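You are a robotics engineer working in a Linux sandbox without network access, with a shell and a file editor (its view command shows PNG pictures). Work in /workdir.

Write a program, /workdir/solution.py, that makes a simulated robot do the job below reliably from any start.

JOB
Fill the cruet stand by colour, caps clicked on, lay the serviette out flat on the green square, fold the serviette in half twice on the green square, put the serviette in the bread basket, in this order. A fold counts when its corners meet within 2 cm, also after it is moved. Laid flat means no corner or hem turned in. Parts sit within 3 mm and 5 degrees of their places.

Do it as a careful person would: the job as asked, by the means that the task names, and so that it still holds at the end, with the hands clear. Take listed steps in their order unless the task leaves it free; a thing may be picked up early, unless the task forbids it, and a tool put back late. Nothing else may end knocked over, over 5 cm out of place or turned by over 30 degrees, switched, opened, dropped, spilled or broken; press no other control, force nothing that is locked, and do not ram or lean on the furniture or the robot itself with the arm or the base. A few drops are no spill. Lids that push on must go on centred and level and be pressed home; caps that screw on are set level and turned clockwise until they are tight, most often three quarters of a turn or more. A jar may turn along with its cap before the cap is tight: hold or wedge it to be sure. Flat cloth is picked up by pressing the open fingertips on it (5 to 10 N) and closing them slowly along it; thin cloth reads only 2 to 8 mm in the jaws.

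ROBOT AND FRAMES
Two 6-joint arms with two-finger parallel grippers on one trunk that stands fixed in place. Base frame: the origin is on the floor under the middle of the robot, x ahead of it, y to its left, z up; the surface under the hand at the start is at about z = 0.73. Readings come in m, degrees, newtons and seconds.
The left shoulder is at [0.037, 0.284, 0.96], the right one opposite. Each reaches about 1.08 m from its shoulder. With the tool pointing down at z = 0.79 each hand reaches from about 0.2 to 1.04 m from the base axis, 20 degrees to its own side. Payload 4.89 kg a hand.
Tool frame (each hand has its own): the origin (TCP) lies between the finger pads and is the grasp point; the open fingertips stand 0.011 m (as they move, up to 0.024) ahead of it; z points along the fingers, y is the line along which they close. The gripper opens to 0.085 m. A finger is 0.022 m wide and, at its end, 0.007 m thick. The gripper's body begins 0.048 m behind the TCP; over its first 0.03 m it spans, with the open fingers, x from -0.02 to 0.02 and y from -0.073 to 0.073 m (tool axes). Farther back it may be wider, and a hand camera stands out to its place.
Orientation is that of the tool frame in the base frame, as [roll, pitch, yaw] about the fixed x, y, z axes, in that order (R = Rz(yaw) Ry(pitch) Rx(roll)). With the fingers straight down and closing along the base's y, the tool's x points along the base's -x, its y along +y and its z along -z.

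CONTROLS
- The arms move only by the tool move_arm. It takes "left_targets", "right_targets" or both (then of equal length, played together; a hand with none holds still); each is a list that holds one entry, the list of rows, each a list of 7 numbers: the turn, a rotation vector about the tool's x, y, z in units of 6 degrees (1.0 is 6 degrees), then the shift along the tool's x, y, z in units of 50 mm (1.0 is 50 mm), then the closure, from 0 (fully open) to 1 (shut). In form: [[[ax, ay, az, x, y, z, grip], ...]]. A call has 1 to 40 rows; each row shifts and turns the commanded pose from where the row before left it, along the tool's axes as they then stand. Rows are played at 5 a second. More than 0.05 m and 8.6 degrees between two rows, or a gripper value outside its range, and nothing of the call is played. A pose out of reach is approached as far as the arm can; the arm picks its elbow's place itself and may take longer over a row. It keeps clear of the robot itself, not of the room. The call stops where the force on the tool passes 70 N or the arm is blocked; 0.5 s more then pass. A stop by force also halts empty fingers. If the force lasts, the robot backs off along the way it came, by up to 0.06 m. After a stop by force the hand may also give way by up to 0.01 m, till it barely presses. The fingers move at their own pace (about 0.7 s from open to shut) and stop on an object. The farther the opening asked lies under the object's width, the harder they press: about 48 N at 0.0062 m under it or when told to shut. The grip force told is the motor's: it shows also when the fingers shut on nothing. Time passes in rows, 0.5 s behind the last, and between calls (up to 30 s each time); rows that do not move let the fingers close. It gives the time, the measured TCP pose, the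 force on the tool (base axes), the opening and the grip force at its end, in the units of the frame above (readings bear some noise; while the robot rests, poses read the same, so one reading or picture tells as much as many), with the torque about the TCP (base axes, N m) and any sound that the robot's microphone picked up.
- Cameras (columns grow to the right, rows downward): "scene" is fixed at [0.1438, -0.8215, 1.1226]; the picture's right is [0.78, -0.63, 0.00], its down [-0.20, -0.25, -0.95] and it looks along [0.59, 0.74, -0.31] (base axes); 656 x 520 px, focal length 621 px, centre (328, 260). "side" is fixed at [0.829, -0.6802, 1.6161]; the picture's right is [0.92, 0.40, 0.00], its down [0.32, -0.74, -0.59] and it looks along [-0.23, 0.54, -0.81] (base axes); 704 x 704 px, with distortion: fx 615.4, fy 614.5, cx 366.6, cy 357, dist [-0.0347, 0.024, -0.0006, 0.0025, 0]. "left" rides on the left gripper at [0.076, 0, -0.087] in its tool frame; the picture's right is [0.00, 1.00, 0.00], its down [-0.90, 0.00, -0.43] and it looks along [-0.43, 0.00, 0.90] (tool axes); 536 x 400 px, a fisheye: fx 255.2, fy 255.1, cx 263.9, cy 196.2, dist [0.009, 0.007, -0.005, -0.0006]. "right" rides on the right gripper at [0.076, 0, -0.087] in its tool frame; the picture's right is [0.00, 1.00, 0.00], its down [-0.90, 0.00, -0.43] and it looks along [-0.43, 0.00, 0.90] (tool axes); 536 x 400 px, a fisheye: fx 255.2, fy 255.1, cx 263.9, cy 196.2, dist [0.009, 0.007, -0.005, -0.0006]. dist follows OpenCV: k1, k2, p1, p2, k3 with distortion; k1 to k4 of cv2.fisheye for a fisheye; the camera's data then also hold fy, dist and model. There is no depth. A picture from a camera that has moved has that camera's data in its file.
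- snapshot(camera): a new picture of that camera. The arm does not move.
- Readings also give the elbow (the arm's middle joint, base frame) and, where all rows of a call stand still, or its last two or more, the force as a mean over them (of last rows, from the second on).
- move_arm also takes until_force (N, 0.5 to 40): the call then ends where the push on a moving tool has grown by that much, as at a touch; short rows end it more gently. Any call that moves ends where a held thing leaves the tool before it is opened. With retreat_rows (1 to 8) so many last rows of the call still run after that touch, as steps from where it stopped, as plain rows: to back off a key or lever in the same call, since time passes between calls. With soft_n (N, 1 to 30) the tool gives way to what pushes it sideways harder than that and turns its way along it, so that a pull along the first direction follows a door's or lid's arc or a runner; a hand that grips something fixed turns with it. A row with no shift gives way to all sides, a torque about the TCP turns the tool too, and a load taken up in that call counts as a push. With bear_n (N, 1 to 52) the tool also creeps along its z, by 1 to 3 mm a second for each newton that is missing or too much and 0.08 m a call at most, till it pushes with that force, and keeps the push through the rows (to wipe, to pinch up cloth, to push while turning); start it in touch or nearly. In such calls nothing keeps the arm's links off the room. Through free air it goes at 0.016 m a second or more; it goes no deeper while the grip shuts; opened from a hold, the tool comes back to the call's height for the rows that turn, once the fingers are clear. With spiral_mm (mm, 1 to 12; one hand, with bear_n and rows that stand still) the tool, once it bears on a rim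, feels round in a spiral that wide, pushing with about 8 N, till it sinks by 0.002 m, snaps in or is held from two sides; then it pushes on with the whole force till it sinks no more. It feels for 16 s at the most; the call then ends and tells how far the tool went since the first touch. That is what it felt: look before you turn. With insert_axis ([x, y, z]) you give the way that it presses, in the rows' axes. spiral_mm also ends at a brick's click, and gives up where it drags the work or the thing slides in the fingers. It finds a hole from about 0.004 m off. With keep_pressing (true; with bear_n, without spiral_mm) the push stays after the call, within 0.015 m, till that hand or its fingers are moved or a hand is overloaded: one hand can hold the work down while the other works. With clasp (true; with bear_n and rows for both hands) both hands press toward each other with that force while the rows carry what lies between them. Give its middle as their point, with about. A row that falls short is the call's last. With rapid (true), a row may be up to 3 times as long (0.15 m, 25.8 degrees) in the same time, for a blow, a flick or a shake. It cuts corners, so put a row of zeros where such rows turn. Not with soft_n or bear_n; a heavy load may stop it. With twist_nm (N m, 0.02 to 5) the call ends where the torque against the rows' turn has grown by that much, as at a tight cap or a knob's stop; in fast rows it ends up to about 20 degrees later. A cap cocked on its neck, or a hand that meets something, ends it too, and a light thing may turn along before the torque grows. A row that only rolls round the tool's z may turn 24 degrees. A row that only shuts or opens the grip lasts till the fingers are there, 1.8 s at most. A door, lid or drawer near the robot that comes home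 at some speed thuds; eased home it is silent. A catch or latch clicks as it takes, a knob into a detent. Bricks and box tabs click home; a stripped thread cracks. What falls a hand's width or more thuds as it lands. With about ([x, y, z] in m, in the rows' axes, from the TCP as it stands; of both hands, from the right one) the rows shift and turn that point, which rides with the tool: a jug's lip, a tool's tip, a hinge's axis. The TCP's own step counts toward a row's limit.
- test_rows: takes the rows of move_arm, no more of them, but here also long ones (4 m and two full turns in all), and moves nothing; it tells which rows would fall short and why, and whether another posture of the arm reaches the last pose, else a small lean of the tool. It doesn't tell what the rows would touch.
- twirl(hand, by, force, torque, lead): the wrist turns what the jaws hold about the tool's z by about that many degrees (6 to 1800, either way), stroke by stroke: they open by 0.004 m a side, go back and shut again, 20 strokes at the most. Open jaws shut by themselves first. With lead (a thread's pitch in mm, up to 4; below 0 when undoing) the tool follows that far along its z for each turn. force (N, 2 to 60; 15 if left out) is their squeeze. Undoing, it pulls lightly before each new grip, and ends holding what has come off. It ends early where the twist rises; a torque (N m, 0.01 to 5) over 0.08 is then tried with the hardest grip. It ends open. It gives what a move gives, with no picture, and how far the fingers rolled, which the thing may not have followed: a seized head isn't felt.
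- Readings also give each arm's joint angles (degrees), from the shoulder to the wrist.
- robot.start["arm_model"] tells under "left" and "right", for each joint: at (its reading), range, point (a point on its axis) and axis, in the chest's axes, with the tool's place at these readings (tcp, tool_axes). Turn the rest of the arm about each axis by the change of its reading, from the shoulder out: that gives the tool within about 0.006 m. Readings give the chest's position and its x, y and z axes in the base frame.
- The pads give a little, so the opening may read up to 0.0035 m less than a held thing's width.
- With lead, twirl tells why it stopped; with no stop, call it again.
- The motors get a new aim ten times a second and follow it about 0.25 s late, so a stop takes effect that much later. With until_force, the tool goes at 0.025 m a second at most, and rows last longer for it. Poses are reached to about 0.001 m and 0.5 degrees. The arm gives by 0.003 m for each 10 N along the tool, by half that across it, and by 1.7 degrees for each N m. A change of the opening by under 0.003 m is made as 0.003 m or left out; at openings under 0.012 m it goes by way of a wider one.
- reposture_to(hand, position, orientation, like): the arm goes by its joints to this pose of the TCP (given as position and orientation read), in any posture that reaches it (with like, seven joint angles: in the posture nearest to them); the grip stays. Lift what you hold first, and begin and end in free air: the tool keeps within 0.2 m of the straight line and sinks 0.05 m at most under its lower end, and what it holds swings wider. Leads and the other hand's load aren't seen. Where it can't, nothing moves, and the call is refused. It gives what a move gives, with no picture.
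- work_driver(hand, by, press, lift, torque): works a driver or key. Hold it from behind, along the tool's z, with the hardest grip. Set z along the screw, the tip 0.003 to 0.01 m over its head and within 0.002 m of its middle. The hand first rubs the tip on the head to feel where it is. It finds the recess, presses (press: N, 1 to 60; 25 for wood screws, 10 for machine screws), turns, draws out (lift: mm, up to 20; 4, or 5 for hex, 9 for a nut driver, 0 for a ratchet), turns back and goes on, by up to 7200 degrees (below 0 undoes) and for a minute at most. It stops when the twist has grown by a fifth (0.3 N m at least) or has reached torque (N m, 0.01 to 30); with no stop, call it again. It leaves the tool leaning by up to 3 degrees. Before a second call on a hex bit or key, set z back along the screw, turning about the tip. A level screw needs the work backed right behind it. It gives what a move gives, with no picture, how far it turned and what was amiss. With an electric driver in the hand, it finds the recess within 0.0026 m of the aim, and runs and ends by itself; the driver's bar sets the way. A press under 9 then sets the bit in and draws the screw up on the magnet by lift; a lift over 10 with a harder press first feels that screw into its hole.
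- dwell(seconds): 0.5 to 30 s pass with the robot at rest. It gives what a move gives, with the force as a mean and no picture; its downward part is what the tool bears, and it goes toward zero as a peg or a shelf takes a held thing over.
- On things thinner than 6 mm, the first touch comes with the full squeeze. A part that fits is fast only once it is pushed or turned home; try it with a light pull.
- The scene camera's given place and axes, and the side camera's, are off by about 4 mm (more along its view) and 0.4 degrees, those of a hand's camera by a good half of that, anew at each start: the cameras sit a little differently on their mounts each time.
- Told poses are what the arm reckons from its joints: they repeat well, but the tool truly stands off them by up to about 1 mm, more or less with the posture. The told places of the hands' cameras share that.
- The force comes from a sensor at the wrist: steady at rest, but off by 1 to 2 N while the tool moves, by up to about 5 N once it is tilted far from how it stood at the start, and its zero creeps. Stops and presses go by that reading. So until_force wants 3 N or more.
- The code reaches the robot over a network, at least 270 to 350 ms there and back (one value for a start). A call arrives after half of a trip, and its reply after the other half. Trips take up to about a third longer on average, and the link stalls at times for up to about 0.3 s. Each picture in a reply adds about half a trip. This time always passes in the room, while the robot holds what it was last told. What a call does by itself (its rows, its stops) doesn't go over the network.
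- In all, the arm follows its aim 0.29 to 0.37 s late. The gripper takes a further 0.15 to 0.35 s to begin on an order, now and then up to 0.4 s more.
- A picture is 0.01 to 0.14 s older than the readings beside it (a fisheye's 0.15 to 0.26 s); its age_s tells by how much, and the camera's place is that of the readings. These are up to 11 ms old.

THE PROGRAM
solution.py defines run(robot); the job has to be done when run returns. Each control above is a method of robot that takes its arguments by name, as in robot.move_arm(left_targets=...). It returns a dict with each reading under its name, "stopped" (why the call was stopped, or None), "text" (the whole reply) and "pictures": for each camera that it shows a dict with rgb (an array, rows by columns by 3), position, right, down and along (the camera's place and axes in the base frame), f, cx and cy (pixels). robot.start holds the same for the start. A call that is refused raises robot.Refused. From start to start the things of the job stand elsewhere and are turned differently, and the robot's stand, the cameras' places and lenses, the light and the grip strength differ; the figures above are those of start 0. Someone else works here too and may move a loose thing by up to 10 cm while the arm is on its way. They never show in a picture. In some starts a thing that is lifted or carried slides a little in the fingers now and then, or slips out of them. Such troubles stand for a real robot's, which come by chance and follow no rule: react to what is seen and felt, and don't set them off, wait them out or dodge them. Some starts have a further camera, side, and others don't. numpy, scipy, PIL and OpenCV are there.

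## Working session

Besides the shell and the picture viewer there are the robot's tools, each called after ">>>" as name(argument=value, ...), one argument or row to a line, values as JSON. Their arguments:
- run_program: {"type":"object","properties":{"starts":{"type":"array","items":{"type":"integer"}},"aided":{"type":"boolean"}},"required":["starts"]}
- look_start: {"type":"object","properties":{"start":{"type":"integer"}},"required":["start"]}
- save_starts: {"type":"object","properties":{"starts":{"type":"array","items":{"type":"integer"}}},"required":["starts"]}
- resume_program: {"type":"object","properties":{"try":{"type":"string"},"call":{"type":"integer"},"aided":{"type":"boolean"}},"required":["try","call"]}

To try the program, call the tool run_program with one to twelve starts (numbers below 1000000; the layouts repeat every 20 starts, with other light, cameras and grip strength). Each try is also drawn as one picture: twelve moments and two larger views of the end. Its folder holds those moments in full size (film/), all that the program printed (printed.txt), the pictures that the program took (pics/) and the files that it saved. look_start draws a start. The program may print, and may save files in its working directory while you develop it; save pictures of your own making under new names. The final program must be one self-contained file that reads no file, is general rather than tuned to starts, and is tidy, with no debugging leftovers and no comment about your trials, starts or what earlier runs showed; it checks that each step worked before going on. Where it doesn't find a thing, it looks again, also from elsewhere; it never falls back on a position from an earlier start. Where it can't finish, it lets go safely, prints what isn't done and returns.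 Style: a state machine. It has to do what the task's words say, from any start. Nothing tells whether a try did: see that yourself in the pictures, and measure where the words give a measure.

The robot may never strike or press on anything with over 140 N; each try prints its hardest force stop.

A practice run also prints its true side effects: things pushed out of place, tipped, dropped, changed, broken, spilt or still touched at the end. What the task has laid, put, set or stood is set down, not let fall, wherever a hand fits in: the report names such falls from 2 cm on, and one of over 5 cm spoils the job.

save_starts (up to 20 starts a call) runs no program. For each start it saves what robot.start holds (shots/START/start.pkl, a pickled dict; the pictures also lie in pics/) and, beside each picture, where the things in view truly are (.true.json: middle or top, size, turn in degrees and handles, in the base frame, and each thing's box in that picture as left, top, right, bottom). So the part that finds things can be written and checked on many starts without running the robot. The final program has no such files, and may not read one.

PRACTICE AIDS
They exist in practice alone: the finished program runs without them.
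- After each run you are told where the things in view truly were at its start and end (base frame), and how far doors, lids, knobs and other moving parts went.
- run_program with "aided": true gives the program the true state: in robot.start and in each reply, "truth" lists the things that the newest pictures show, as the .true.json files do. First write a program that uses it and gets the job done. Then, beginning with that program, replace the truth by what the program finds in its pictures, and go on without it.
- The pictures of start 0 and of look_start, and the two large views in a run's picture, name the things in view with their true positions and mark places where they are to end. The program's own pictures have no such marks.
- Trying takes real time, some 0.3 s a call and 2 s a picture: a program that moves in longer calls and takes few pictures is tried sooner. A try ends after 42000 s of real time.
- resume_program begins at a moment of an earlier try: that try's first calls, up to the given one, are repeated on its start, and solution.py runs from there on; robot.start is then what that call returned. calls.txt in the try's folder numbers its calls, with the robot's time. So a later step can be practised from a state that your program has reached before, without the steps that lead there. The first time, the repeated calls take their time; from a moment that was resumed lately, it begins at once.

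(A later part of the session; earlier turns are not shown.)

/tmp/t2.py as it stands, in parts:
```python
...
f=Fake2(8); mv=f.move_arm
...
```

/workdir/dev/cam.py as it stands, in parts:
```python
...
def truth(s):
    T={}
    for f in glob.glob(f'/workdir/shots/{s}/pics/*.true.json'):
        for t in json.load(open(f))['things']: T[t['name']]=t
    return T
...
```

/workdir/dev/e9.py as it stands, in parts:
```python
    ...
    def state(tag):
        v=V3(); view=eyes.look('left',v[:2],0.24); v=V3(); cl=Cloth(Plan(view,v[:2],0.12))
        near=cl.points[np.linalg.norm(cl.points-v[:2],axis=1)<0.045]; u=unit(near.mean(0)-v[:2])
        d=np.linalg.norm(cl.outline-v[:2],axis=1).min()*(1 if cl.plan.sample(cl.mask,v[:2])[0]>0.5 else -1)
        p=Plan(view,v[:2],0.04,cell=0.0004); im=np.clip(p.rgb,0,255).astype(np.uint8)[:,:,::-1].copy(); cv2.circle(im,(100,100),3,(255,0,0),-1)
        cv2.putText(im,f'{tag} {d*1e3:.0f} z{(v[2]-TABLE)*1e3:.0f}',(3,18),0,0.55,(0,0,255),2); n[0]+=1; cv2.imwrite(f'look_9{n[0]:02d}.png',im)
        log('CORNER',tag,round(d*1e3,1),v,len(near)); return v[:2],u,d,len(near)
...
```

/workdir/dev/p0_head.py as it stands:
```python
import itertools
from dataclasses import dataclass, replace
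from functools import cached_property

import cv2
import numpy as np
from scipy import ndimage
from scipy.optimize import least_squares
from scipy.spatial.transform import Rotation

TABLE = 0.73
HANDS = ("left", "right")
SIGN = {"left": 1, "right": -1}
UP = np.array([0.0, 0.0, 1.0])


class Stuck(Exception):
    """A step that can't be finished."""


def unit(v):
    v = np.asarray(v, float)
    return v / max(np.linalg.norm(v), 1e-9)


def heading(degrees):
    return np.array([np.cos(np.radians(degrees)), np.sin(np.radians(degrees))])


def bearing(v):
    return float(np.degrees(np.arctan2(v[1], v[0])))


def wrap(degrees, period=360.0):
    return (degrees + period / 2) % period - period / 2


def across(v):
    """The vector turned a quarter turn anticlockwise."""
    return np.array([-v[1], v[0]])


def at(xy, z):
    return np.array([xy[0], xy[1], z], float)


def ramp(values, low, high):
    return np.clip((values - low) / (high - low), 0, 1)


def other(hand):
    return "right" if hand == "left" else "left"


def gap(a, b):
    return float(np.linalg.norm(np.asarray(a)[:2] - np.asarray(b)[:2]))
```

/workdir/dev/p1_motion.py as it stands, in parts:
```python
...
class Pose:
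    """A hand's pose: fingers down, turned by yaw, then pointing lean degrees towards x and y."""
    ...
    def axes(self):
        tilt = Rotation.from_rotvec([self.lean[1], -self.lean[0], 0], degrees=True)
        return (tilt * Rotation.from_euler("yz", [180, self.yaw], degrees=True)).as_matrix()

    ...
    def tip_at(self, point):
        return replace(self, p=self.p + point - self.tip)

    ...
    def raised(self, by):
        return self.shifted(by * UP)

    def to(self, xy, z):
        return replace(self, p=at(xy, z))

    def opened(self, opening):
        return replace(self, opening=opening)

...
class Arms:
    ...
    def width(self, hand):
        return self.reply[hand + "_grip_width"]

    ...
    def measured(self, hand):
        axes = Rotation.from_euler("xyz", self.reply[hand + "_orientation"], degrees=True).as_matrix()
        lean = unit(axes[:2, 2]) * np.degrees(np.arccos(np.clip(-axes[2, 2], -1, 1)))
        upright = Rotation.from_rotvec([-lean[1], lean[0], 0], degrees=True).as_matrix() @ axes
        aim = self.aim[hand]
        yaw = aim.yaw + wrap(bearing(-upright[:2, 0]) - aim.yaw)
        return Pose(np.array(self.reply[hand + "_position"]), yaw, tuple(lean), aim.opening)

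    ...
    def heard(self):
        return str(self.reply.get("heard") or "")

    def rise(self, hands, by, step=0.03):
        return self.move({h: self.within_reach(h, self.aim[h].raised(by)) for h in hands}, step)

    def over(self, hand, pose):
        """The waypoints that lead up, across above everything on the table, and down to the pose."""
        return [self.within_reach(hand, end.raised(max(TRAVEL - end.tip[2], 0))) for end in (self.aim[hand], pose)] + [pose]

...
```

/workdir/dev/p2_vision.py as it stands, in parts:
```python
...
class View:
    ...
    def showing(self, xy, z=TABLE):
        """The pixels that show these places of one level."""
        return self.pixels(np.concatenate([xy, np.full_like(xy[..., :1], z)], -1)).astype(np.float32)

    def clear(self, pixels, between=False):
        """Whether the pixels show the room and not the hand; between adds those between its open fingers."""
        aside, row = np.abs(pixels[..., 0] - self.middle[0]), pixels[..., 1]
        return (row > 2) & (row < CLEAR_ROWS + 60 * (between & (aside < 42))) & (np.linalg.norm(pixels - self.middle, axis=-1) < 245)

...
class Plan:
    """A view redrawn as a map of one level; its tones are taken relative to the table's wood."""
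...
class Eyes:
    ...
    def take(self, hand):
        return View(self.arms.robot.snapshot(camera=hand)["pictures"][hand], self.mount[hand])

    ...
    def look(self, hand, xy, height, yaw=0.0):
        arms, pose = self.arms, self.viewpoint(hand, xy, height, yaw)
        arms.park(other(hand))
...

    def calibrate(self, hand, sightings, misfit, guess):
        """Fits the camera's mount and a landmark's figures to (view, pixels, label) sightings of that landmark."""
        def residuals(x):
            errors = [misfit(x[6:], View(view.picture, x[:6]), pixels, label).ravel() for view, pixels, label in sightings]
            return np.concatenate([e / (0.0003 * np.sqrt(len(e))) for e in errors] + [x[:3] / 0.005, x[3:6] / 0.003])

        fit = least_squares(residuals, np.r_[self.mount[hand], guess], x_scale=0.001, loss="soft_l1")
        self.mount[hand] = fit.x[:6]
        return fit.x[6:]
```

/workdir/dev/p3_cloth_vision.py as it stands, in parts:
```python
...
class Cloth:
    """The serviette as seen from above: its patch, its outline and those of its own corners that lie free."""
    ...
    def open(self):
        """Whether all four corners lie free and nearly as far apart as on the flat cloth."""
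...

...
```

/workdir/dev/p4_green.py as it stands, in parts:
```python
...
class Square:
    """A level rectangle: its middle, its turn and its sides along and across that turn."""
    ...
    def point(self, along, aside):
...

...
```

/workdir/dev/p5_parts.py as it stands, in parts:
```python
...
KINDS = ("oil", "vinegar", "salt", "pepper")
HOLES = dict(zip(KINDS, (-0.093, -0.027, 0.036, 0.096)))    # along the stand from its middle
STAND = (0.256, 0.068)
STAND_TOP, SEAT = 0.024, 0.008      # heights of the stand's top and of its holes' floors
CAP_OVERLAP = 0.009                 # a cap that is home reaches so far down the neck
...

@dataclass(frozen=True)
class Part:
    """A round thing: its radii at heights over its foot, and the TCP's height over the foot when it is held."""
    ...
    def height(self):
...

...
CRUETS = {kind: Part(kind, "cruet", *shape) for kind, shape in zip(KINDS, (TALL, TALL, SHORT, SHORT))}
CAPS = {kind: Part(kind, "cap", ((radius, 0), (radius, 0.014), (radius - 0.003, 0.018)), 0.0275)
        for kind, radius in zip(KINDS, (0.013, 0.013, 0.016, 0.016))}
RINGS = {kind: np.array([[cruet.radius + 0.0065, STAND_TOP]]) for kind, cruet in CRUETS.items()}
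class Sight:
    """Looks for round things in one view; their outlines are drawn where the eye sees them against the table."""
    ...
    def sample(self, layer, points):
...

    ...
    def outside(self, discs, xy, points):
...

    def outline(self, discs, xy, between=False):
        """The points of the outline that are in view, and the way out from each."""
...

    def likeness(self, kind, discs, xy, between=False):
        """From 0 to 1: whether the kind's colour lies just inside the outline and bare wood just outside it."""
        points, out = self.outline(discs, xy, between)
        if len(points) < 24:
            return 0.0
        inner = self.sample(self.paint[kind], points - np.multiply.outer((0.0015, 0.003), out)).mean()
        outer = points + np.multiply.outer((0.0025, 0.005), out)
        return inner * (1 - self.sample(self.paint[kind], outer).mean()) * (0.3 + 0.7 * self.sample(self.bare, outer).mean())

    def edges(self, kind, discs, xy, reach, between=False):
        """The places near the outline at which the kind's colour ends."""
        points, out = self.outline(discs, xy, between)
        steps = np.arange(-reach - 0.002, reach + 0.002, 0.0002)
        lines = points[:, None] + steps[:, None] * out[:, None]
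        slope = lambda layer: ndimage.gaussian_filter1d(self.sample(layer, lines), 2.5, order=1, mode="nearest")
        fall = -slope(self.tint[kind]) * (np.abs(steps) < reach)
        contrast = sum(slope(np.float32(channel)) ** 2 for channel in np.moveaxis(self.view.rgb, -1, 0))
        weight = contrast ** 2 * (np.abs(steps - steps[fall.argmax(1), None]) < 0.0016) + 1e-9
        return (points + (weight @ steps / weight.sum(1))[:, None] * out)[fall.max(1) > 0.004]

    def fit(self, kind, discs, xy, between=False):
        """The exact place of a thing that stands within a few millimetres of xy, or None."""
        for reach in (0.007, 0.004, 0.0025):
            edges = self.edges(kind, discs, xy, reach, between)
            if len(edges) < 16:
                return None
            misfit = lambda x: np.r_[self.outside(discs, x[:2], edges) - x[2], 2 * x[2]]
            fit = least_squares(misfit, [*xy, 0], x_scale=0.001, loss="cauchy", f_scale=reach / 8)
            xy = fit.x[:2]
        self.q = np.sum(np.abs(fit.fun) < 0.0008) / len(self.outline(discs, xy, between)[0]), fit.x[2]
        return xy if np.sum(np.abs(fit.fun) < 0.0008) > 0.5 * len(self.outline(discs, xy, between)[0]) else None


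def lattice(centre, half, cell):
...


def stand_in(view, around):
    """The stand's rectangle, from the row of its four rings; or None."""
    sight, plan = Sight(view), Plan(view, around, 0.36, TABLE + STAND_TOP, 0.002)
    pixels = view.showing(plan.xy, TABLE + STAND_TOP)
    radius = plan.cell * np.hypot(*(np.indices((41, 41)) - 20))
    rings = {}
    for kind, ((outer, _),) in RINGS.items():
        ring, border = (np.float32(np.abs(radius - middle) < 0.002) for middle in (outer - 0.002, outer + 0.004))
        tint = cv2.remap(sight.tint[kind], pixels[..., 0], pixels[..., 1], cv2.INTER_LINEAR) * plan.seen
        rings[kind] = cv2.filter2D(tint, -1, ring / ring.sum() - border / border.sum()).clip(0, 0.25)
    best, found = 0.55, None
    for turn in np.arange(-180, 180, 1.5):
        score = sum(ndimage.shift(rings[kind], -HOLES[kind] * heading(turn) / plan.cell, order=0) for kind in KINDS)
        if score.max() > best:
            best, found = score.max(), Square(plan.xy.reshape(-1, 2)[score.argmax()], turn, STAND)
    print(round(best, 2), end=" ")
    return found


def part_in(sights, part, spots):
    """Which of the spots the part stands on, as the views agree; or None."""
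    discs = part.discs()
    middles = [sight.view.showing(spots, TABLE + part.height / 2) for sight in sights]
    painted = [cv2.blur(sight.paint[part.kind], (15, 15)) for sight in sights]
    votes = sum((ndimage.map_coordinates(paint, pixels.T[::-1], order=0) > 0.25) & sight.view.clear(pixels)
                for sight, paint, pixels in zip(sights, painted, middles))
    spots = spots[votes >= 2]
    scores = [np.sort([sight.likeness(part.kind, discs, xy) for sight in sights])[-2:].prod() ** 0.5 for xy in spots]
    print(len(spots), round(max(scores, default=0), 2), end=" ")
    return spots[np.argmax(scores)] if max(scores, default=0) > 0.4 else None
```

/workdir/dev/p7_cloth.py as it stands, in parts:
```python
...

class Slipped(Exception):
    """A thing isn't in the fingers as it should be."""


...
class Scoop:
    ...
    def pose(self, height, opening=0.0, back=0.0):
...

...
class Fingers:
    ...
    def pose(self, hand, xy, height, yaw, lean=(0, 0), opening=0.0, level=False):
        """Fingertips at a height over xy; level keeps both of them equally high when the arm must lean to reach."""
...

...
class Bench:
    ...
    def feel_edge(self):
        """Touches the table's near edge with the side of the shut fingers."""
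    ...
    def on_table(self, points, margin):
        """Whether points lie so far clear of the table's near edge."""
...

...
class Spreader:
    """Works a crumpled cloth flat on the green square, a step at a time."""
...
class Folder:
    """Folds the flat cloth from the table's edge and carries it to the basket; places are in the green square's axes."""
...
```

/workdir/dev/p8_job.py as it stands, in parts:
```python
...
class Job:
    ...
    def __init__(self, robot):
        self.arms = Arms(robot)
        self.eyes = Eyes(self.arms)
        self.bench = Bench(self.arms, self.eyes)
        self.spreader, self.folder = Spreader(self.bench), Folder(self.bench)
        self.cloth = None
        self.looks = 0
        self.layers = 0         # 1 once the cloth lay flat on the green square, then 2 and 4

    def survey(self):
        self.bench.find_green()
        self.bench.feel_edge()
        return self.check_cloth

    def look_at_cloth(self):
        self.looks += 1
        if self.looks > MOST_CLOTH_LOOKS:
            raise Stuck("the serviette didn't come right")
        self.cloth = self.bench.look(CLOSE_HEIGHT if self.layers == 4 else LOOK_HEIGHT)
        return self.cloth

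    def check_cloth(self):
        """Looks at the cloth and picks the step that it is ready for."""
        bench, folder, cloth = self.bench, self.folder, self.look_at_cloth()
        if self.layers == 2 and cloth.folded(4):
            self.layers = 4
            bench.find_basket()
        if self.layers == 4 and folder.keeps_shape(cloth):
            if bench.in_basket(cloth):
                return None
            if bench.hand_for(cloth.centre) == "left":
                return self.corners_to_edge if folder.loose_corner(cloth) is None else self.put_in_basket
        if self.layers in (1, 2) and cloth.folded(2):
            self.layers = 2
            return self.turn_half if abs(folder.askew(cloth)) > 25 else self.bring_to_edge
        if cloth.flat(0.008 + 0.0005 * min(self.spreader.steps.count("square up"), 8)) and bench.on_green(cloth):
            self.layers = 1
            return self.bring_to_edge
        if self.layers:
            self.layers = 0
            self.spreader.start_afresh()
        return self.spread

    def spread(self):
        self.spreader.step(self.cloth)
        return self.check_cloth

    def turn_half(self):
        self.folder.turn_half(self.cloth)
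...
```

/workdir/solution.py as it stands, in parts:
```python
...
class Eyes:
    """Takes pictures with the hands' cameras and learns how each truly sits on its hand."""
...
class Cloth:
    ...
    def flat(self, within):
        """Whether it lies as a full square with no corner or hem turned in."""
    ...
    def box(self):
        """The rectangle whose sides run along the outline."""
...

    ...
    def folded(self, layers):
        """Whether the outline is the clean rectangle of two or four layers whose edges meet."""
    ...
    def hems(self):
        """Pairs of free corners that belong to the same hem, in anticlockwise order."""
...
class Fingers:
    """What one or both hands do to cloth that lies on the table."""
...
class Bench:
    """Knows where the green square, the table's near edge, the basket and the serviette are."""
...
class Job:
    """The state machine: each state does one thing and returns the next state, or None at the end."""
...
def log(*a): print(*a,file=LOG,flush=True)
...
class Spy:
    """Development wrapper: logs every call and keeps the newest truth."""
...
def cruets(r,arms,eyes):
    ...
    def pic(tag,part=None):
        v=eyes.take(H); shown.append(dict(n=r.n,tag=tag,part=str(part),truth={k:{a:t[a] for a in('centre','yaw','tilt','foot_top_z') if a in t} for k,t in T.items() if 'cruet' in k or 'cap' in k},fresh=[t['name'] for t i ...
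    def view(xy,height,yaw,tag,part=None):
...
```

```bash
cd /workdir; python3 - <<'E'
s=open('dev/p5_parts.py').read()
a=s.index("    def likeness("); b=s.index("    def edges(")
s=s[:a]+'''    def likeness(self, kind, discs, xy):
        """From 0 to 1: whether the kind's colour lies just inside the outline and bare wood just outside it."""
        points, out = self.outline(discs, xy)
        if len(points) < 24:
            return 0.0
        inner, outer = (points + np.multiply.outer(runs, out) for runs in ((-0.002, -0.004), (0.003, 0.005)))
        ends = self.sample(self.paint[kind], inner).max(0) * (1 - self.sample(self.paint[kind], outer).min(0))
        return np.mean(ends * (0.4 + 0.6 * self.sample(self.bare, outer).max(0)))

    def may_hold(self, part, spots):
        """Which spots have the part's colour about them, and wood farther round."""
        pixels = self.view.showing(spots, TABLE + part.height / 2)
        near = lambda layer, size: ndimage.map_coordinates(cv2.blur(layer, (size, size)), pixels.T[::-1], order=0)
        return self.view.clear(pixels) & (near(self.paint[part.kind], 19) > 0.2) & (near(self.bare, 61) > 0.3)

'''+s[b:]
a=s.index("def part_in(")
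s=s[:a]+'''def part_in(sights, part, spots):
    """The place, near one of the spots, on which two views agree that the part stands; or None."""
    discs = part.discs()
    spots = spots[sum(sight.may_hold(part, spots) for sight in sights) >= 2]
    scores = np.array([sum(sorted(sight.likeness(part.kind, discs, xy) for sight in sights)[-2:]) / 2 for xy in spots])
    while len(spots) and scores.max() > 0.4:
        spot = spots[scores.argmax()]
        fits = [xy for xy in (sight.fit(part.kind, discs, spot) for sight in sights) if xy is not None]
        pair = min(itertools.combinations(fits, 2), key=lambda pair: gap(*pair), default=None)
        DEBUG(part, len(spots), round(scores.max(), 2), len(fits), pair and round(gap(*pair) * 1e3, 1))
        if pair and gap(*pair) < 0.004:
            return np.mean(pair, 0)
        scores[np.linalg.norm(spots - spot, axis=1) < 0.02] = 0
    return None


'''
s=s.replace('    print(round(best, 2), end=" ")\n','    DEBUG("stand", round(best, 2))\n')
s=s.replace("        self.q = np.sum(np.abs(fit.fun) < 0.0008) / len(self.outline(discs, xy, between)[0]), fit.x[2]\n","        self.q = np.sum(np.abs(fit.fun) < 0.001) / len(self.outline(discs, xy, between)[0]), fit.x[2]  # DEBUG\n")
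s=s.replace("np.abs(fit.fun) < 0.0008) > 0.5 *","np.abs(fit.fun) < 0.001) > 0.5 *")
open('dev/p5_parts.py','w').write(s)
E
cat > dev/p6_cruets.py <<'E'
# ---------------------------------------------------------------- filling the stand

PARTS = [*CRUETS.values(), *CAPS.values()]      # in the order in which they go in
LOOKOUTS = ((-0.11, 0.0), (-0.11, 0.14), (-0.11, 0.28), (-0.09, -0.1), (-0.09, 0.42), (0.06, 0.3), (0.06, 0.1))
HEAP = 0.04                 # the crumpled serviette stands no higher


def hand_boxes(opening):
    """The hand seen from above: each box's middle towards the camera, its half sizes and its underside over the TCP."""
    return [(0, 0.011, opening / 2 + 0.01, -0.024), (0, 0.015, opening / 2 + 0.025, 0.012), (0, 0.02, 0.073, 0.045),
            (0, 0.04, 0.073, 0.075), (0.06, 0.035, 0.018, 0.066)]


def seat_of(part):
    """The height of the part's foot when it is home."""
    return SEAT if part.name == "cruet" else SEAT + CRUETS[part.kind].height - CAP_OVERLAP


class Cruets:
    """Puts the cruets into their stand and the caps on them, with the right hand."""

    def __init__(self, bench):
        self.bench, self.arms, self.eyes = bench, bench.arms, bench.eyes
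        self.stand = None
        self.loose = {}         # the places of the parts that stand on the table
        self.home = {}          # and of those that are in the stand
        self.heap = np.zeros((0, 2))
        self.tried = {part: [] for part in PARTS}       # the yaws at which each part was taken

    def move(self, poses, step=0.045, **options):
        return self.arms.move({"right": poses}, step, **options)

    def hole(self, kind):
        return self.stand.point(HOLES[kind], 0)

    def stack(self, kind):
        """The discs of a ring and of what stands in it."""
        discs = np.vstack([RINGS[kind]] + [part.discs(seat_of(part)) for part in self.home if part.kind == kind])
        return discs[discs[:, 1] >= STAND_TOP]

    def find_stand(self):
        places = [self.bench.green.point(*place) for place in ((-0.05, -0.62), (0.15, -0.6), (0, -0.3), (0, -0.85))]
        for xy in places if self.stand is None else [self.stand.centre] + places:
            first = self.eyes.look("right", xy, 0.36)
            stand = stand_in(first, xy)
            if stand and self.measure_stand(first, stand):
                return
        raise Stuck("the cruet stand is not to be seen")

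    def measure_stand(self, first, stand):
        sightings = []
        for view in [first] + [self.eyes.look("right", stand.centre, 0.26, yaw) for yaw in (90, 0, -90)]:
            sight = Sight(view)
            for kind, ring in RINGS.items():
                xy = sight.fit(kind, ring, stand.point(HOLES[kind], 0))
                if xy is not None:
                    sightings.append((view, view.showing(sight.edges(kind, ring, xy, 0.002)), kind))
        DEBUG("sightings", len(sightings))
        if len({kind for _, _, kind in sightings}) < 2:
            return False
        shape = lambda x: Square(x[:2], wrap(np.degrees(x[2])), STAND)
        misfit = lambda x, view, pixels, kind: np.linalg.norm(
            view.points(pixels, TABLE + STAND_TOP) - shape(x).point(HOLES[kind], 0), axis=1) - RINGS[kind][0, 0] - x[3]
        self.stand = shape(self.eyes.calibrate("right", sightings, misfit, [*stand.centre, np.radians(stand.turn), 0]))
        self.home = {part: self.hole(part.kind) for part in self.home}
        return True

    def take_stock(self):
        """Finds the parts that stand on the table, from more and more places while one is missing."""
        bench, sights = self.bench, []
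        spots = lattice(self.stand.centre + [0, 0.1], 0.4, 0.004)
        spots = spots[bench.on_table(spots, 0) & (self.stand.outside(spots) > 0.008)]
        for lookout in LOOKOUTS:
            xy = self.stand.centre + np.array(lookout) @ bench.green.axes
            sights.append(Sight(self.eyes.look("right", xy, 0.33)))
            if len(sights) == 3:
                plan = Plan(sights[-1].view, xy, 0.3, cell=0.002)
                cloth = Cloth(plan, bench.on_table(plan.xy, 0.006))
                self.heap = cloth.outline[::8] if cloth.found else self.heap
            if len(sights) >= 3 and self.count_parts(sights, spots):
                break

    def count_parts(self, sights, spots):
        self.loose = {}
        for part in PARTS:
            xy = None if part in self.home else part_in(sights, part, spots)
            if xy is not None:
                self.loose[part] = xy
                spots = spots[np.linalg.norm(spots - xy, axis=1) > part.radius + 0.008]
        return len(self.loose) + len(self.home) == len(PARTS)

    def next_part(self):
        """The next part to go in, or None when all are home."""
        missing = [part for part in PARTS if part not in self.home]
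        if missing and missing[0] not in self.loose:
            raise Stuck(f"the {missing[0]} is not to be seen standing on the table")
        if missing and len(self.tried[missing[0]]) > 5:
            raise Stuck(f"the {missing[0]} won't go into its place")
        return missing[0] if missing else None

    def posts(self, but):
        """Everything that stands about, as rows of x, y, radius and height."""
        things = [(self.stand.point(run, 0), [(0.036, STAND_TOP)]) for run in np.linspace(-0.105, 0.105, 9)]
        things += [(xy, [(0.004, HEAP)]) for xy in self.heap]
        things += [(xy, part.discs()) for part, xy in self.loose.items() if part != but]
        things += [(xy, part.discs(seat_of(part))) for part, xy in self.home.items() if part != but]
        return np.array([(*xy, *disc) for xy, discs in things for disc in discs])

    @staticmethod
    def lowest(posts, xy, yaw, boxes, margin):
        """The height of the TCP over the table at which these boxes touch what comes within the margin of them."""
        local = (posts[:, :2] - xy) @ np.array([-heading(yaw), heading(yaw + 90)]).T
        apart = lambda middle, *half: np.linalg.norm((np.abs(local - [middle, 0]) - half).clip(0), axis=1) - posts[:, 2]
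        return max(posts[apart(*box) < margin, 3].max(initial=0) - under for *box, under in boxes)

    def grip_for(self, part):
        """The grip that keeps the hand clear of the part's neighbours and needs little turning."""
        posts, xy, opening = self.posts(part), self.loose[part], 2 * part.radius + 0.016

        def merit(yaw):
            room = sum(self.lowest(posts, xy, yaw, hand_boxes(opening), margin) < part.grip - 0.003
                       for margin in np.arange(-0.006, 0.016, 0.002))
            return room - abs(yaw - self.stand.turn) / 100 - sum(abs(wrap(yaw - old, 180)) < 25 for old in self.tried[part])

        return Pose(at(xy, TABLE + part.grip), max(range(-120, 121, 10), key=merit), opening=opening)

    def holds(self, part):
        return self.arms.aim["right"].opening < 0.001 and abs(self.arms.width("right") - 2 * part.radius) < 0.004

    def pick(self, part):
        """Looks at the part from right above it, then takes it; false if it isn't in the fingers."""
        arms, grip = self.arms, self.grip_for(part)
        self.tried[part].append(grip.yaw)
        ready = grip.raised(part.height - part.grip + 0.035)
        self.move(arms.over("right", ready) + [ready])
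        xy = Sight(self.eyes.take("right")).fit(part.kind, part.discs(), grip.p[:2], between=True)
        DEBUG("pre", part, grip.yaw, xy if xy is None else np.round((xy - grip.p[:2]) * 1e3, 1))
        if xy is None or gap(xy, grip.p) > 0.005:
            return False
        self.loose[part] = xy
        grip = grip.to(xy, grip.p[2])
        if not self.move([ready.to(xy, ready.p[2] - 0.005), grip], 0.01, until_force=8):
            self.move(grip.opened(0))
        if not self.holds(part):
            self.let_go(part)
        return self.holds(part)

    def let_go(self, part):
        self.arms.aim["right"] = self.arms.measured("right")
        self.move(self.arms.aim["right"].opened(2 * part.radius + 0.016))
        self.arms.rise(["right"], max(part.height - part.grip, 0) + 0.035)

    def carry(self, part, goal, yaw, foot):
        """Takes the part to a place, with its foot at least so high, by the lowest way between the other things."""
        posts, start = self.posts(part), self.arms.aim["right"]
        boxes = hand_boxes(2 * part.radius) + [(0, 0.9 * part.radius, 0.9 * part.radius, -part.grip)]

        def route(bend):
            count = 2 + int(max((gap(start.p, goal) + np.linalg.norm(bend)) / 0.02, abs(yaw - start.yaw) / 8))
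            shares = np.linspace(0, 1, count)
            spots = start.p[:2] + np.outer(shares, goal - start.p[:2]) + np.outer(4 * shares * (1 - shares), bend)
            yaws = start.yaw + shares * (yaw - start.yaw)
            needed = [self.lowest(posts, xy, turn, boxes, 0.012) + 0.012 for xy, turn in zip(spots, yaws)]
            heights = ndimage.maximum_filter1d(needed[:-1] + [max(needed[-1], foot + part.grip)], 3)
            cost = np.sum(heights - part.grip + 0.01) + np.sum(~self.bench.on_table(spots, 0.03)) * 0.1
            return cost, [Pose(at(xy, TABLE + z), turn, opening=0) for xy, z, turn in zip(spots, heights, yaws)]

        bends = [np.zeros(2)] + [size * heading(way) for size in (0.03, 0.06) for way in (90, 135, 180, 0, 45)]
        poses = min(map(route, bends), key=lambda option: option[0])[1]
        DEBUG("carry", [round((pose.p[2] - TABLE - part.grip) * 1e3) for pose in poses])
        if self.move(poses + poses[-1:], 0.03) or not self.holds(part):
            raise Slipped

    def lower(self, part, xy, foot):
        """Lowers the part till it touches; returns how far above the expected height that is."""
        aim = self.arms.aim["right"]
        above = aim.to(xy, TABLE + part.grip + foot)
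        if not self.move([aim.to(xy, aim.p[2]), above.raised(min(0.03, aim.p[2] - above.p[2]))], 0.02):
            self.move(above.raised(-0.004), 0.003, until_force=5)
        return self.short_of(part, foot)

    def short_of(self, part, foot):
        if not self.holds(part):
            raise Slipped
        return self.arms.measured("right").p[2] - TABLE - part.grip - foot

    def place(self, part):
        """Carries the part to beside its place, looks down on that, and sets it in."""
        arms, seat, goal = self.arms, seat_of(part), self.hole(part.kind)
        rim = STAND_TOP if part.name == "cruet" else seat + CAP_OVERLAP
        self.carry(part, goal + 0.055 * self.stand.axes[0], self.stand.turn, rim + 0.012)
        seen = Sight(self.eyes.take("right")).fit(part.kind, self.stack(part.kind), goal)
        DEBUG("hover", part, seen if seen is None else np.round((seen - goal) * 1e3, 1))
        if seen is None or gap(seen, goal) > 0.008:
            raise Slipped
        self.stand.centre += (seen - goal) / 2
        short = self.lower(part, seen, seat)
        if short > 0.006:
            self.move(arms.aim["right"], rows=3, bear_n=10, spiral_mm=4)
        DEBUG("short", round(short * 1e3, 1), round(self.short_of(part, seat) * 1e3, 1))
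        if self.short_of(part, seat) > 0.0135:
            raise Slipped
        if part.name == "cap":
            self.move(arms.aim["right"], rows=8, bear_n=30)
            DEBUG(arms.heard(), round(self.short_of(part, seat) * 1e3, 1))
        self.let_go(part)
        self.home[part] = seen

    def press_home(self, cap):
        """Presses the cap's top with the shut fingertips; returns how far that then stands above its height."""
        arms = self.arms
        top = Pose(np.zeros(3), self.stand.turn, opening=0).tip_at(at(self.home[cap], TABLE + seat_of(cap) + cap.height))
        self.move(top.raised(0.016))
        if self.move(top.raised(-0.005), 0.003, until_force=5):
            self.move(arms.aim["right"], rows=6, bear_n=50)
        proud = arms.measured("right").p[2] - top.p[2]
        DEBUG("proud", round(proud * 1e3, 1), arms.heard())
        self.move(top.raised(0.03), 0.02)
        return proud

    def take_off(self, cap):
        """Takes hold of a cap that isn't home."""
        grip = Pose(at(self.home.pop(cap), TABLE + seat_of(cap) + cap.grip + 0.003), self.stand.turn, opening=0.05)
        self.move(grip.raised(0.03))
        if not self.move(grip, 0.01, until_force=8):
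            self.move(grip.opened(0))

    def put_back(self, part):
        """Stands a part that is still in the fingers where it came from."""
        if self.holds(part):
            try:
                self.carry(part, self.loose[part], self.tried[part][-1], 0.012)
                self.lower(part, self.loose[part], 0.0)
            except Slipped:
                pass
        self.let_go(part)

    def astray(self):
        """The parts that a look from in front of the stand doesn't show in it, and that stand on the table instead."""
        sight = Sight(self.eyes.look("right", self.stand.centre - 0.1 * self.bench.green.axes[0], 0.33))
        doubtful = [kind for kind in KINDS if sight.fit(kind, self.stack(kind), self.hole(kind)) is None]
        DEBUG("doubtful", doubtful)
        if doubtful:
            placed, self.home = self.home, {part: xy for part, xy in self.home.items() if part.kind not in doubtful}
            self.take_stock()
            self.home = {part: xy for part, xy in placed.items() if part not in self.loose}
        return [part for part in PARTS if part not in self.home]


E
python3 - <<'E'
s=open('/workdir/dev/p7_cloth.py').read()
a=s.index("class Slipped"); b=s.index("@dataclass(frozen=True)\nclass Scoop")
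sl=s[a:b]; s=s[:a]+s[b:]
open('/workdir/dev/p7_cloth.py','w').write(s)
s=open('/workdir/dev/p0_head.py').read()
s=s.replace("def unit(v):",sl+"def unit(v):")
open('/workdir/dev/p0_head.py','w').write(s)
s=open('/workdir/dev/p8_job.py').read()
s=s.replace('''        self.spreader, self.folder = Spreader(self.bench), Folder(self.bench)
        self.cloth = None
''','''        self.cruets, self.spreader, self.folder = Cruets(self.bench), Spreader(self.bench), Folder(self.bench)
        self.part = self.cloth = None
''')
s=s.replace('''        self.bench.feel_edge()
        return self.check_cloth
''','''        self.bench.feel_edge()
        return self.find_stand

    def find_stand(self):
        self.cruets.find_stand()
        return self.take_stock

    def take_stock(self):
        self.cruets.take_stock()
        return self.pick_part

    def pick_part(self):
        self.part = self.cruets.next_part()
        if self.part is None:
            return self.check_stand
        return self.place_part if self.cruets.pick(self.part) else self.take_stock

    def place_part(self):
        try:
            self.cruets.place(self.part)
        except Slipped:
            return self.put_back
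        return self.press_cap if self.part.name == "cap" else self.pick_part

    def press_cap(self):
        if -0.004 < self.cruets.press_home(self.part) < 0.001:
            return self.pick_part
        self.cruets.take_off(self.part)
        return self.put_back

    def put_back(self):
        self.cruets.put_back(self.part)
        return self.find_stand

    def check_stand(self):
        return self.pick_part if self.cruets.astray() else self.check_cloth
''')
open('/workdir/dev/p8_job.py','w').write(s)
E
cat > dev/mk.sh <<'E'
#!/bin/bash
cd /workdir; cat dev/p0_head.py dev/p1_motion.py dev/p2_vision.py dev/p3_cloth_vision.py dev/p4_green.py dev/p5_parts.py dev/p6_cruets.py dev/p7_cloth.py dev/p8_job.py dev/spy.py "$@" > solution.py
E
grep -h "^DONE" runs/030_start1*/log.txt | grep cap | awk '{for(i=1;i<=NF;i++) if($i=="top") print $2,$(i+1),$(i+2),$(i+3),$(i+4)}' | sort | column -c 200 | head -30; cat dev/lab4.py; cat dev/e10.py
```

```text
def draw(cloth,tag,truth=None):
    draw.k=getattr(draw,'k',0)+1; pl=cloth.plan
    im=np.clip(pl.rgb,0,255).astype(np.uint8)[:,:,::-1].copy(); px=lambda q:tuple(map(int,((np.asarray(q)[:2]-pl.origin)/pl.cell)[::-1].round()))
    if truth:
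        for i,q in enumerate(truth['own_corners']): cv2.circle(im,px(q),3,(255,0,0),-1); cv2.putText(im,str(i),px(np.array(q[:2])+0.004),0,0.6,(255,0,0),2)
    for w in getattr(cloth,'wedges',[]):
        ok=any(w is c for c in cloth.corners)
        if ok: cv2.circle(im,px(w.tip),9,(0,0,0),2)
        elif w.match>0.55: cv2.circle(im,px(w.tip),9,(0,0,255),2)
    c=px(cloth.centre if cloth.found else pl.xy[320,320]); x0,y0=np.clip(np.array(c)-220,0,im.shape[0]-440); im=im[y0:y0+440,x0:x0+440].copy()
    cv2.putText(im,tag+(f" {truth['lies_open']}" if truth else ''),(5,428),0,1.3,(0,0,255),4); cv2.imwrite(f'look_{draw.k:02d}.png',im)
TAG=['heap']
def traced(cls,*names):
    for name in names:
        def wrap_(f,name=name):
            def g(s,*a,**k):
                log('DO',name); TAG[0]={'fold_once':'half','fold_twice':'quarter','put_into_basket':'basket'}.get(name,name[:6]); return f(s,*a,**k)
            return g
        setattr(cls,name,wrap_(getattr(cls,name)))
traced(Serviette,'square_up','tease','lift_and_lay','set_down','fold_once','fold_twice','put_into_basket','peel','shake_out')
_look=Serviette.look
def look_(s,*a,**k):
    cl=_look(s,*a,**k); t=s.arms.robot.truth.get('serviette'); draw(cl,TAG[0],t); b=cl.box(); o=b.outside(cl.outline)
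    log('LOOK',draw.k,TAG[0],'A%.4f'%cl.area,len(cl.corners),len(list(cl.hems())),'open',cl.open,'flat',cl.flat(0.008),'f2',cl.folded(2),'f4',cl.folded(4),'box',b.size.round(3),round(o.min(),3),round(o.max(),3),'pic',s.arms.robot.n)
    if t:
        C=np.array(t['own_corners']); log('TRUE',t['lies_open'],t['top_z'],t['own_corners'],'sides',[round(gap(C[i],C[i-1]),3) for i in range(4)],'diags',round(gap(C[0],C[2]),3),round(gap(C[1],C[3]),3))
    return cl
Serviette.look=look_
_pinch=Fingers.pinch
def pinch_(s,hand,*a,**k):
    try: _pinch(s,hand,*a,**k)
    finally: log('P',hand,s.arms.width(hand),corners(s.arms.robot))
Fingers.pinch=pinch_
def corners(r): return str((np.array(r.truth['serviette']['own_corners'])*1e3).round().astype(int).tolist()).replace(' ','') if 'serviette' in r.truth else ''
def run(robot):
    r=Spy(robot); job=Job(r); S=job.serviette; rng=np.random.default_rng(int(robot.start['pictures']['left']['rgb'].sum()))
    def share():
        f=Serviette.drift_share(S) if rng.random()<0.6 else 0.0; log('DRIFT',round(S.skew,4),round(f,2)); return f
    S.drift_share=share
    state=job.survey(); log('GREEN',S.green.centre,S.green.turn,S.green.size,S.table_edge,job.eyes.mount['left'].round(4)); redo=1
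    while state and time.time()-r.t0<5200:
        if state==job.put_in_basket and redo and time.time()-r.t0<2600: redo=0; job.layers=0; state=job.spread
        state=state()
    print(''.join(s[0] if s!='shake out' else 'H' for s in S.steps),'done' if state is None else job.layers,round(time.time()-r.t0))bash: column: command not found
```

```bash
cd /workdir; grep -h "^DONE" runs/030_start1*/log.txt | grep cap | awk '{for(i=1;i<=NF;i++) if($i=="top") printf "%s %s %s %s | ", $2,$(i+1),$(i+2),$(i+3)}'; echo
cat > dev/lab7.py <<'E'
def DEBUG(*a): log('  D',*a)
def draw(cloth,tag,truth=None):
    draw.k=getattr(draw,'k',0)+1; pl=cloth.plan
    im=np.clip(pl.rgb,0,255).astype(np.uint8)[:,:,::-1].copy(); px=lambda q:tuple(map(int,((np.asarray(q)[:2]-pl.origin)/pl.cell)[::-1].round()))
    if truth:
        for i,q in enumerate(truth['own_corners']): cv2.circle(im,px(q),3,(255,0,0),-1); cv2.putText(im,str(i),px(np.array(q[:2])+0.004),0,0.6,(255,0,0),2)
    for w in getattr(cloth,'wedges',[]):
        ok=any(w is c for c in cloth.corners)
        if ok: cv2.circle(im,px(w.tip),9,(0,0,0),2)
        elif w.match>0.55: cv2.circle(im,px(w.tip),9,(0,0,255),2)
    c=px(cloth.centre if cloth.found else pl.xy[320,320]); x0,y0=np.clip(np.array(c)-220,0,im.shape[0]-440); im=im[y0:y0+440,x0:x0+440].copy()
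    cv2.putText(im,tag+(f" {truth['lies_open']}" if truth else ''),(5,428),0,1.3,(0,0,255),4); cv2.imwrite(f'look_{draw.k:02d}.png',im)
TAG=['heap']; STORY=[]
def traced(cls,**names):
    for name,letter in names.items():
        def wrap_(f,name=name,letter=letter):
            def g(s,*a,**k):
                log('DO',name,'call',s.arms.robot.n); TAG[0]=name[:7]; STORY.append(letter); return f(s,*a,**k)
            return g
        setattr(cls,name,wrap_(getattr(cls,name)))
traced(Spreader,square_up='q',tease='t',lift_and_lay='L',set_down='!',peel='p',shake_out='H')
traced(Folder,to_edge='e',draw_back='b',fold='F',turn_half='u',corners_to_edge='c',into_basket='B')
traced(Cruets,find_stand='S',take_stock='k',pick='.',put_back='<',take_off='^')
def corners(r): return str((np.array(r.truth['serviette']['own_corners'])*1e3).round().astype(int).tolist()).replace(' ','') if 'serviette' in r.truth else ''
_look=Bench.look
def look_(s,*a,**k):
    cl=_look(s,*a,**k); r=s.arms.robot; t=r.truth.get('serviette'); draw(cl,TAG[0],t); b=cl.box(); o=b.outside(cl.outline)
    log('LOOK',draw.k,TAG[0],'A%.4f'%cl.area,len(cl.corners),len(list(cl.hems())),'open',cl.open,'flat',cl.flat(0.008),'f2',cl.folded(2),'f4',cl.folded(4),'box',b.size.round(3),round(b.turn),round(o.min(),3),round(o.max(),3),'pic',r.n)
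    if t:
        C=np.array(t['own_corners']); d=lambda i,j:round(np.linalg.norm(C[i]-C[j])*1e3); log('TRUE',t['lies_open'],t['top_z'],corners(r),'sides',[d(i,i-1) for i in range(4)],'diags',d(0,2),d(1,3))
    return cl
Bench.look=look_
_pinch=Fingers.pinch
def pinch_(s,hand,*a,**k):
    try: _pinch(s,hand,*a,**k)
    finally: log('P',hand,s.arms.width(hand))
Fingers.pinch=pinch_
_take=Eyes.take
def take_(s,hand):
    v=_take(s,hand); r=s.arms.robot; SHOWN.append(dict(n=r.n,hand=hand,state=STATE[0],mount=s.mount[hand].tolist(),truth={k:{a:t[a] for a in('centre','yaw','tilt','foot_top_z','own_corners') if a in t} for k,t in r.truth.items() if 'cruet' in k or 'cap' in k or k in('serviette','bread basket')})); json.dump(SHOWN,open('shown.json','w')); return v
import json,traceback
SHOWN=[]; STATE=['']; Eyes.take=take_
def drive(job,state,until=None,limit=9000):
    r=job.arms.robot
    try:
        while state and state!=until:
            if time.time()-r.t0>limit: return 'TIME'
            STATE[0]=state.__name__; log('STATE',state.__name__,job.part if 'part' in state.__name__ else '','call',r.n); state=state()
        return 'ok'
    except Exception as e:
        log(traceback.format_exc()); return 'FAIL '+repr(e)
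E
cat > dev/e18.py <<'E'
def run(robot):
    r=Spy(robot); job=Job(r); a=drive(job,job.survey,job.check_cloth)
    print(''.join(STORY),a,round(r.clock),round(time.time()-r.t0))
E
dev/mk.sh dev/lab7.py dev/e18.py; python3 -m pyflakes solution.py 2>/dev/null | head; cat dev/fake2.py; cat /tmp/t2.py
```

```text
oil -0.0011 -0.0013 [0. | vinegar -0.0010 -0.0014 [1. | salt -0.0009 -0.0017 [1. | pepper -0.0010 -0.0018 [ | oil -0.0001 -0.0007 [1. | vinegar -0.0004 -0.0007 [1. | salt -0.0003 -0.0010 [ | pepper -0.0001 -0.0009 [0. | oil 0.0005 0.0000 [1. | vinegar 0.0005 0.0000 [1. | salt 0.0004 -0.0003 [1. | pepper 0.0005 -0.0003 [ | oil -0.0001 -0.0008 [1. | vinegar 0.0000 -0.0006 [1. | salt -0.0004 -0.0008 [1. | pepper -0.0002 -0.0009 [ | oil 0.0004 -0.0005 [1. | vinegar 0.0002 -0.0005 [1. | salt -0.0000 -0.0005 [0. | pepper 0.0002 -0.0006 [1. | oil 0.0003 -0.0002 [0. | vinegar 0.0003 -0.0002 [1. | salt 0.0006 -0.0004 [2. | pepper 0.0002 -0.0003 [1. | oil -0.0001 -0.0008 [ | vinegar 0.0000 -0.0007 [ | salt -0.0003 -0.0009 [2. | pepper -0.0004 -0.0010 [ | oil -0.0040 -0.0084 [2. | vinegar -0.0002 -0.0008 [ | salt -0.0001 -0.0010 [0. | pepper -0.0000 -0.0009 [1. | oil 0.0001 -0.0006 [1. | vinegar -0.0002 -0.0002 [1. | salt -0.0002 -0.0008 [ | pepper -0.0000 -0.0008 [1. | oil 0.0001 -0.0002 [1. | vinegar -0.0002 -0.0005 [1. | salt -0.0001 -0.0007 [2. | pepper -0.0000 -0.0007 [1. | oil -0.0001 -0.0006 [0. | vinegar 0.0000 -0.0005 [1. | salt 0.0001 -0.0007 [1. | pepper -0.0001 -0.0008 [1. | oil -0.0001 -0.0002 [1. | vinegar -0.0002 -0.0005 [0. | salt -0.0002 -0.0008 [1. | pepper -0.0000 -0.0008 [ | 
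"""Kinematic stand-in with a flat painted world, for catching coding errors."""
import sys; sys.path.insert(0,'/workdir/dev'); sys.path.insert(0,'/workdir')
from fake import *
import solution as S
class Fake2(Fake):
    def __init__(s,k):
        super().__init__(k); s.tr=truth(k); s.G=np.array(s.tr['green square']['top'][:2]); s.cloth=(s.G+[0,-0.25],20,(0.296,0.25)); s.pinches=0; [t.update(lies_open=1.0) for t in s.start['truth'] if t['name']=='serviette']
    def move_arm(s,**k):
        r=super().move_arm(**k)
        for h in('left','right'): r[h+'_ft_force']=[0,0,k.get('bear_n',0)]
        if k.get('bear_n')==4 and len(list(k.values())[0][0])>=4 and abs(list(k.values())[0][0][0][3])>0.01: s.cloth=(s.G+[0,-0.01],2,s.cloth[2])
        if k.get('bear_n',0)>=6:
            s.pinches+=1
            s.cloth=[s.cloth,(s.G+[0,-0.1],2,(0.296,0.296)),(s.G+[0,-0.1],8,(0.296,0.296)),(s.G+[0,-0.08],0,(0.29,0.145)),(s.G+[0,-0.08],0,(0.29,0.145)),(s.G+[-0.04,-0.08],0,(0.145,0.145)),(s.G+[-0.04,-0.08],0,(0.145,0.145)),(np.array(s.tr['basket']['top'][:2]),0,(0.145,0.145))][min(s.pinches,7)]
        return r
    def snapshot(s,camera):
        if camera not in s.T: return dict(s.rep,pictures={camera:s.start["pictures"][camera]},text="")
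        p=dict(s.start['pictures'][camera]); P,R=s.T[camera]
        p['position']=(P+R@np.array([0.076,0,-0.087])).tolist(); p['right']=(R@[0,1,0]).tolist(); p['down']=(R@[-0.9,0,-0.43]).tolist(); p['along']=(R@[-0.43,0,0.9]).tolist()
        v=S.View(p); uv=np.moveaxis(np.indices((400,536)),0,-1)[...,::-1].astype(float); xy=v.points(uv,0.73)
        wood=np.array([170,134,97.]); im=np.tile(wood,(400,536,1))
        col=lambda a,b,v:wood*np.exp([v-a,v,v+b])
        im[np.abs(xy-s.G).max(-1)<0.19]=col(0.53,0.15,0)
        c,t,sz=s.cloth; q=(xy-c)@np.array([S.heading(t),S.heading(t+90)]).T+np.array(sz)/2; m=((q>0)&(q<sz)).all(-1)
        im[m]=col(0.1,-0.5,0.3); w=(np.abs((q-0.023+0.0195)%0.039-0.0195)<0.004).any(-1); im[m&w]=col(0.2,0.15,0.4)
        p['rgb']=np.clip(cv2.GaussianBlur(im,(0,0),0.8),0,255).astype(np.uint8)
        return dict(s.rep,pictures={camera:p},text='')
if __name__=='__main__':
    import os; os.makedirs('/tmp/w',exist_ok=True); os.chdir('/tmp/w')
    S.run(Fake2(int(sys.argv[1])))
import sys; sys.path.insert(0,'/workdir/dev'); sys.path.insert(0,'/workdir')
import os; os.makedirs('/tmp/w',exist_ok=True); os.chdir('/tmp/w')
from fake2 import *
f=Fake2(8); mv=f.move_arm
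def m(**k):
    r=mv(**k)
    if k.get('until_force')==4: r=dict(r,stopped='touch'); r['right_position']=[0.359]+r['right_position'][1:]
    return r
f.move_arm=m
S.run(f)
```

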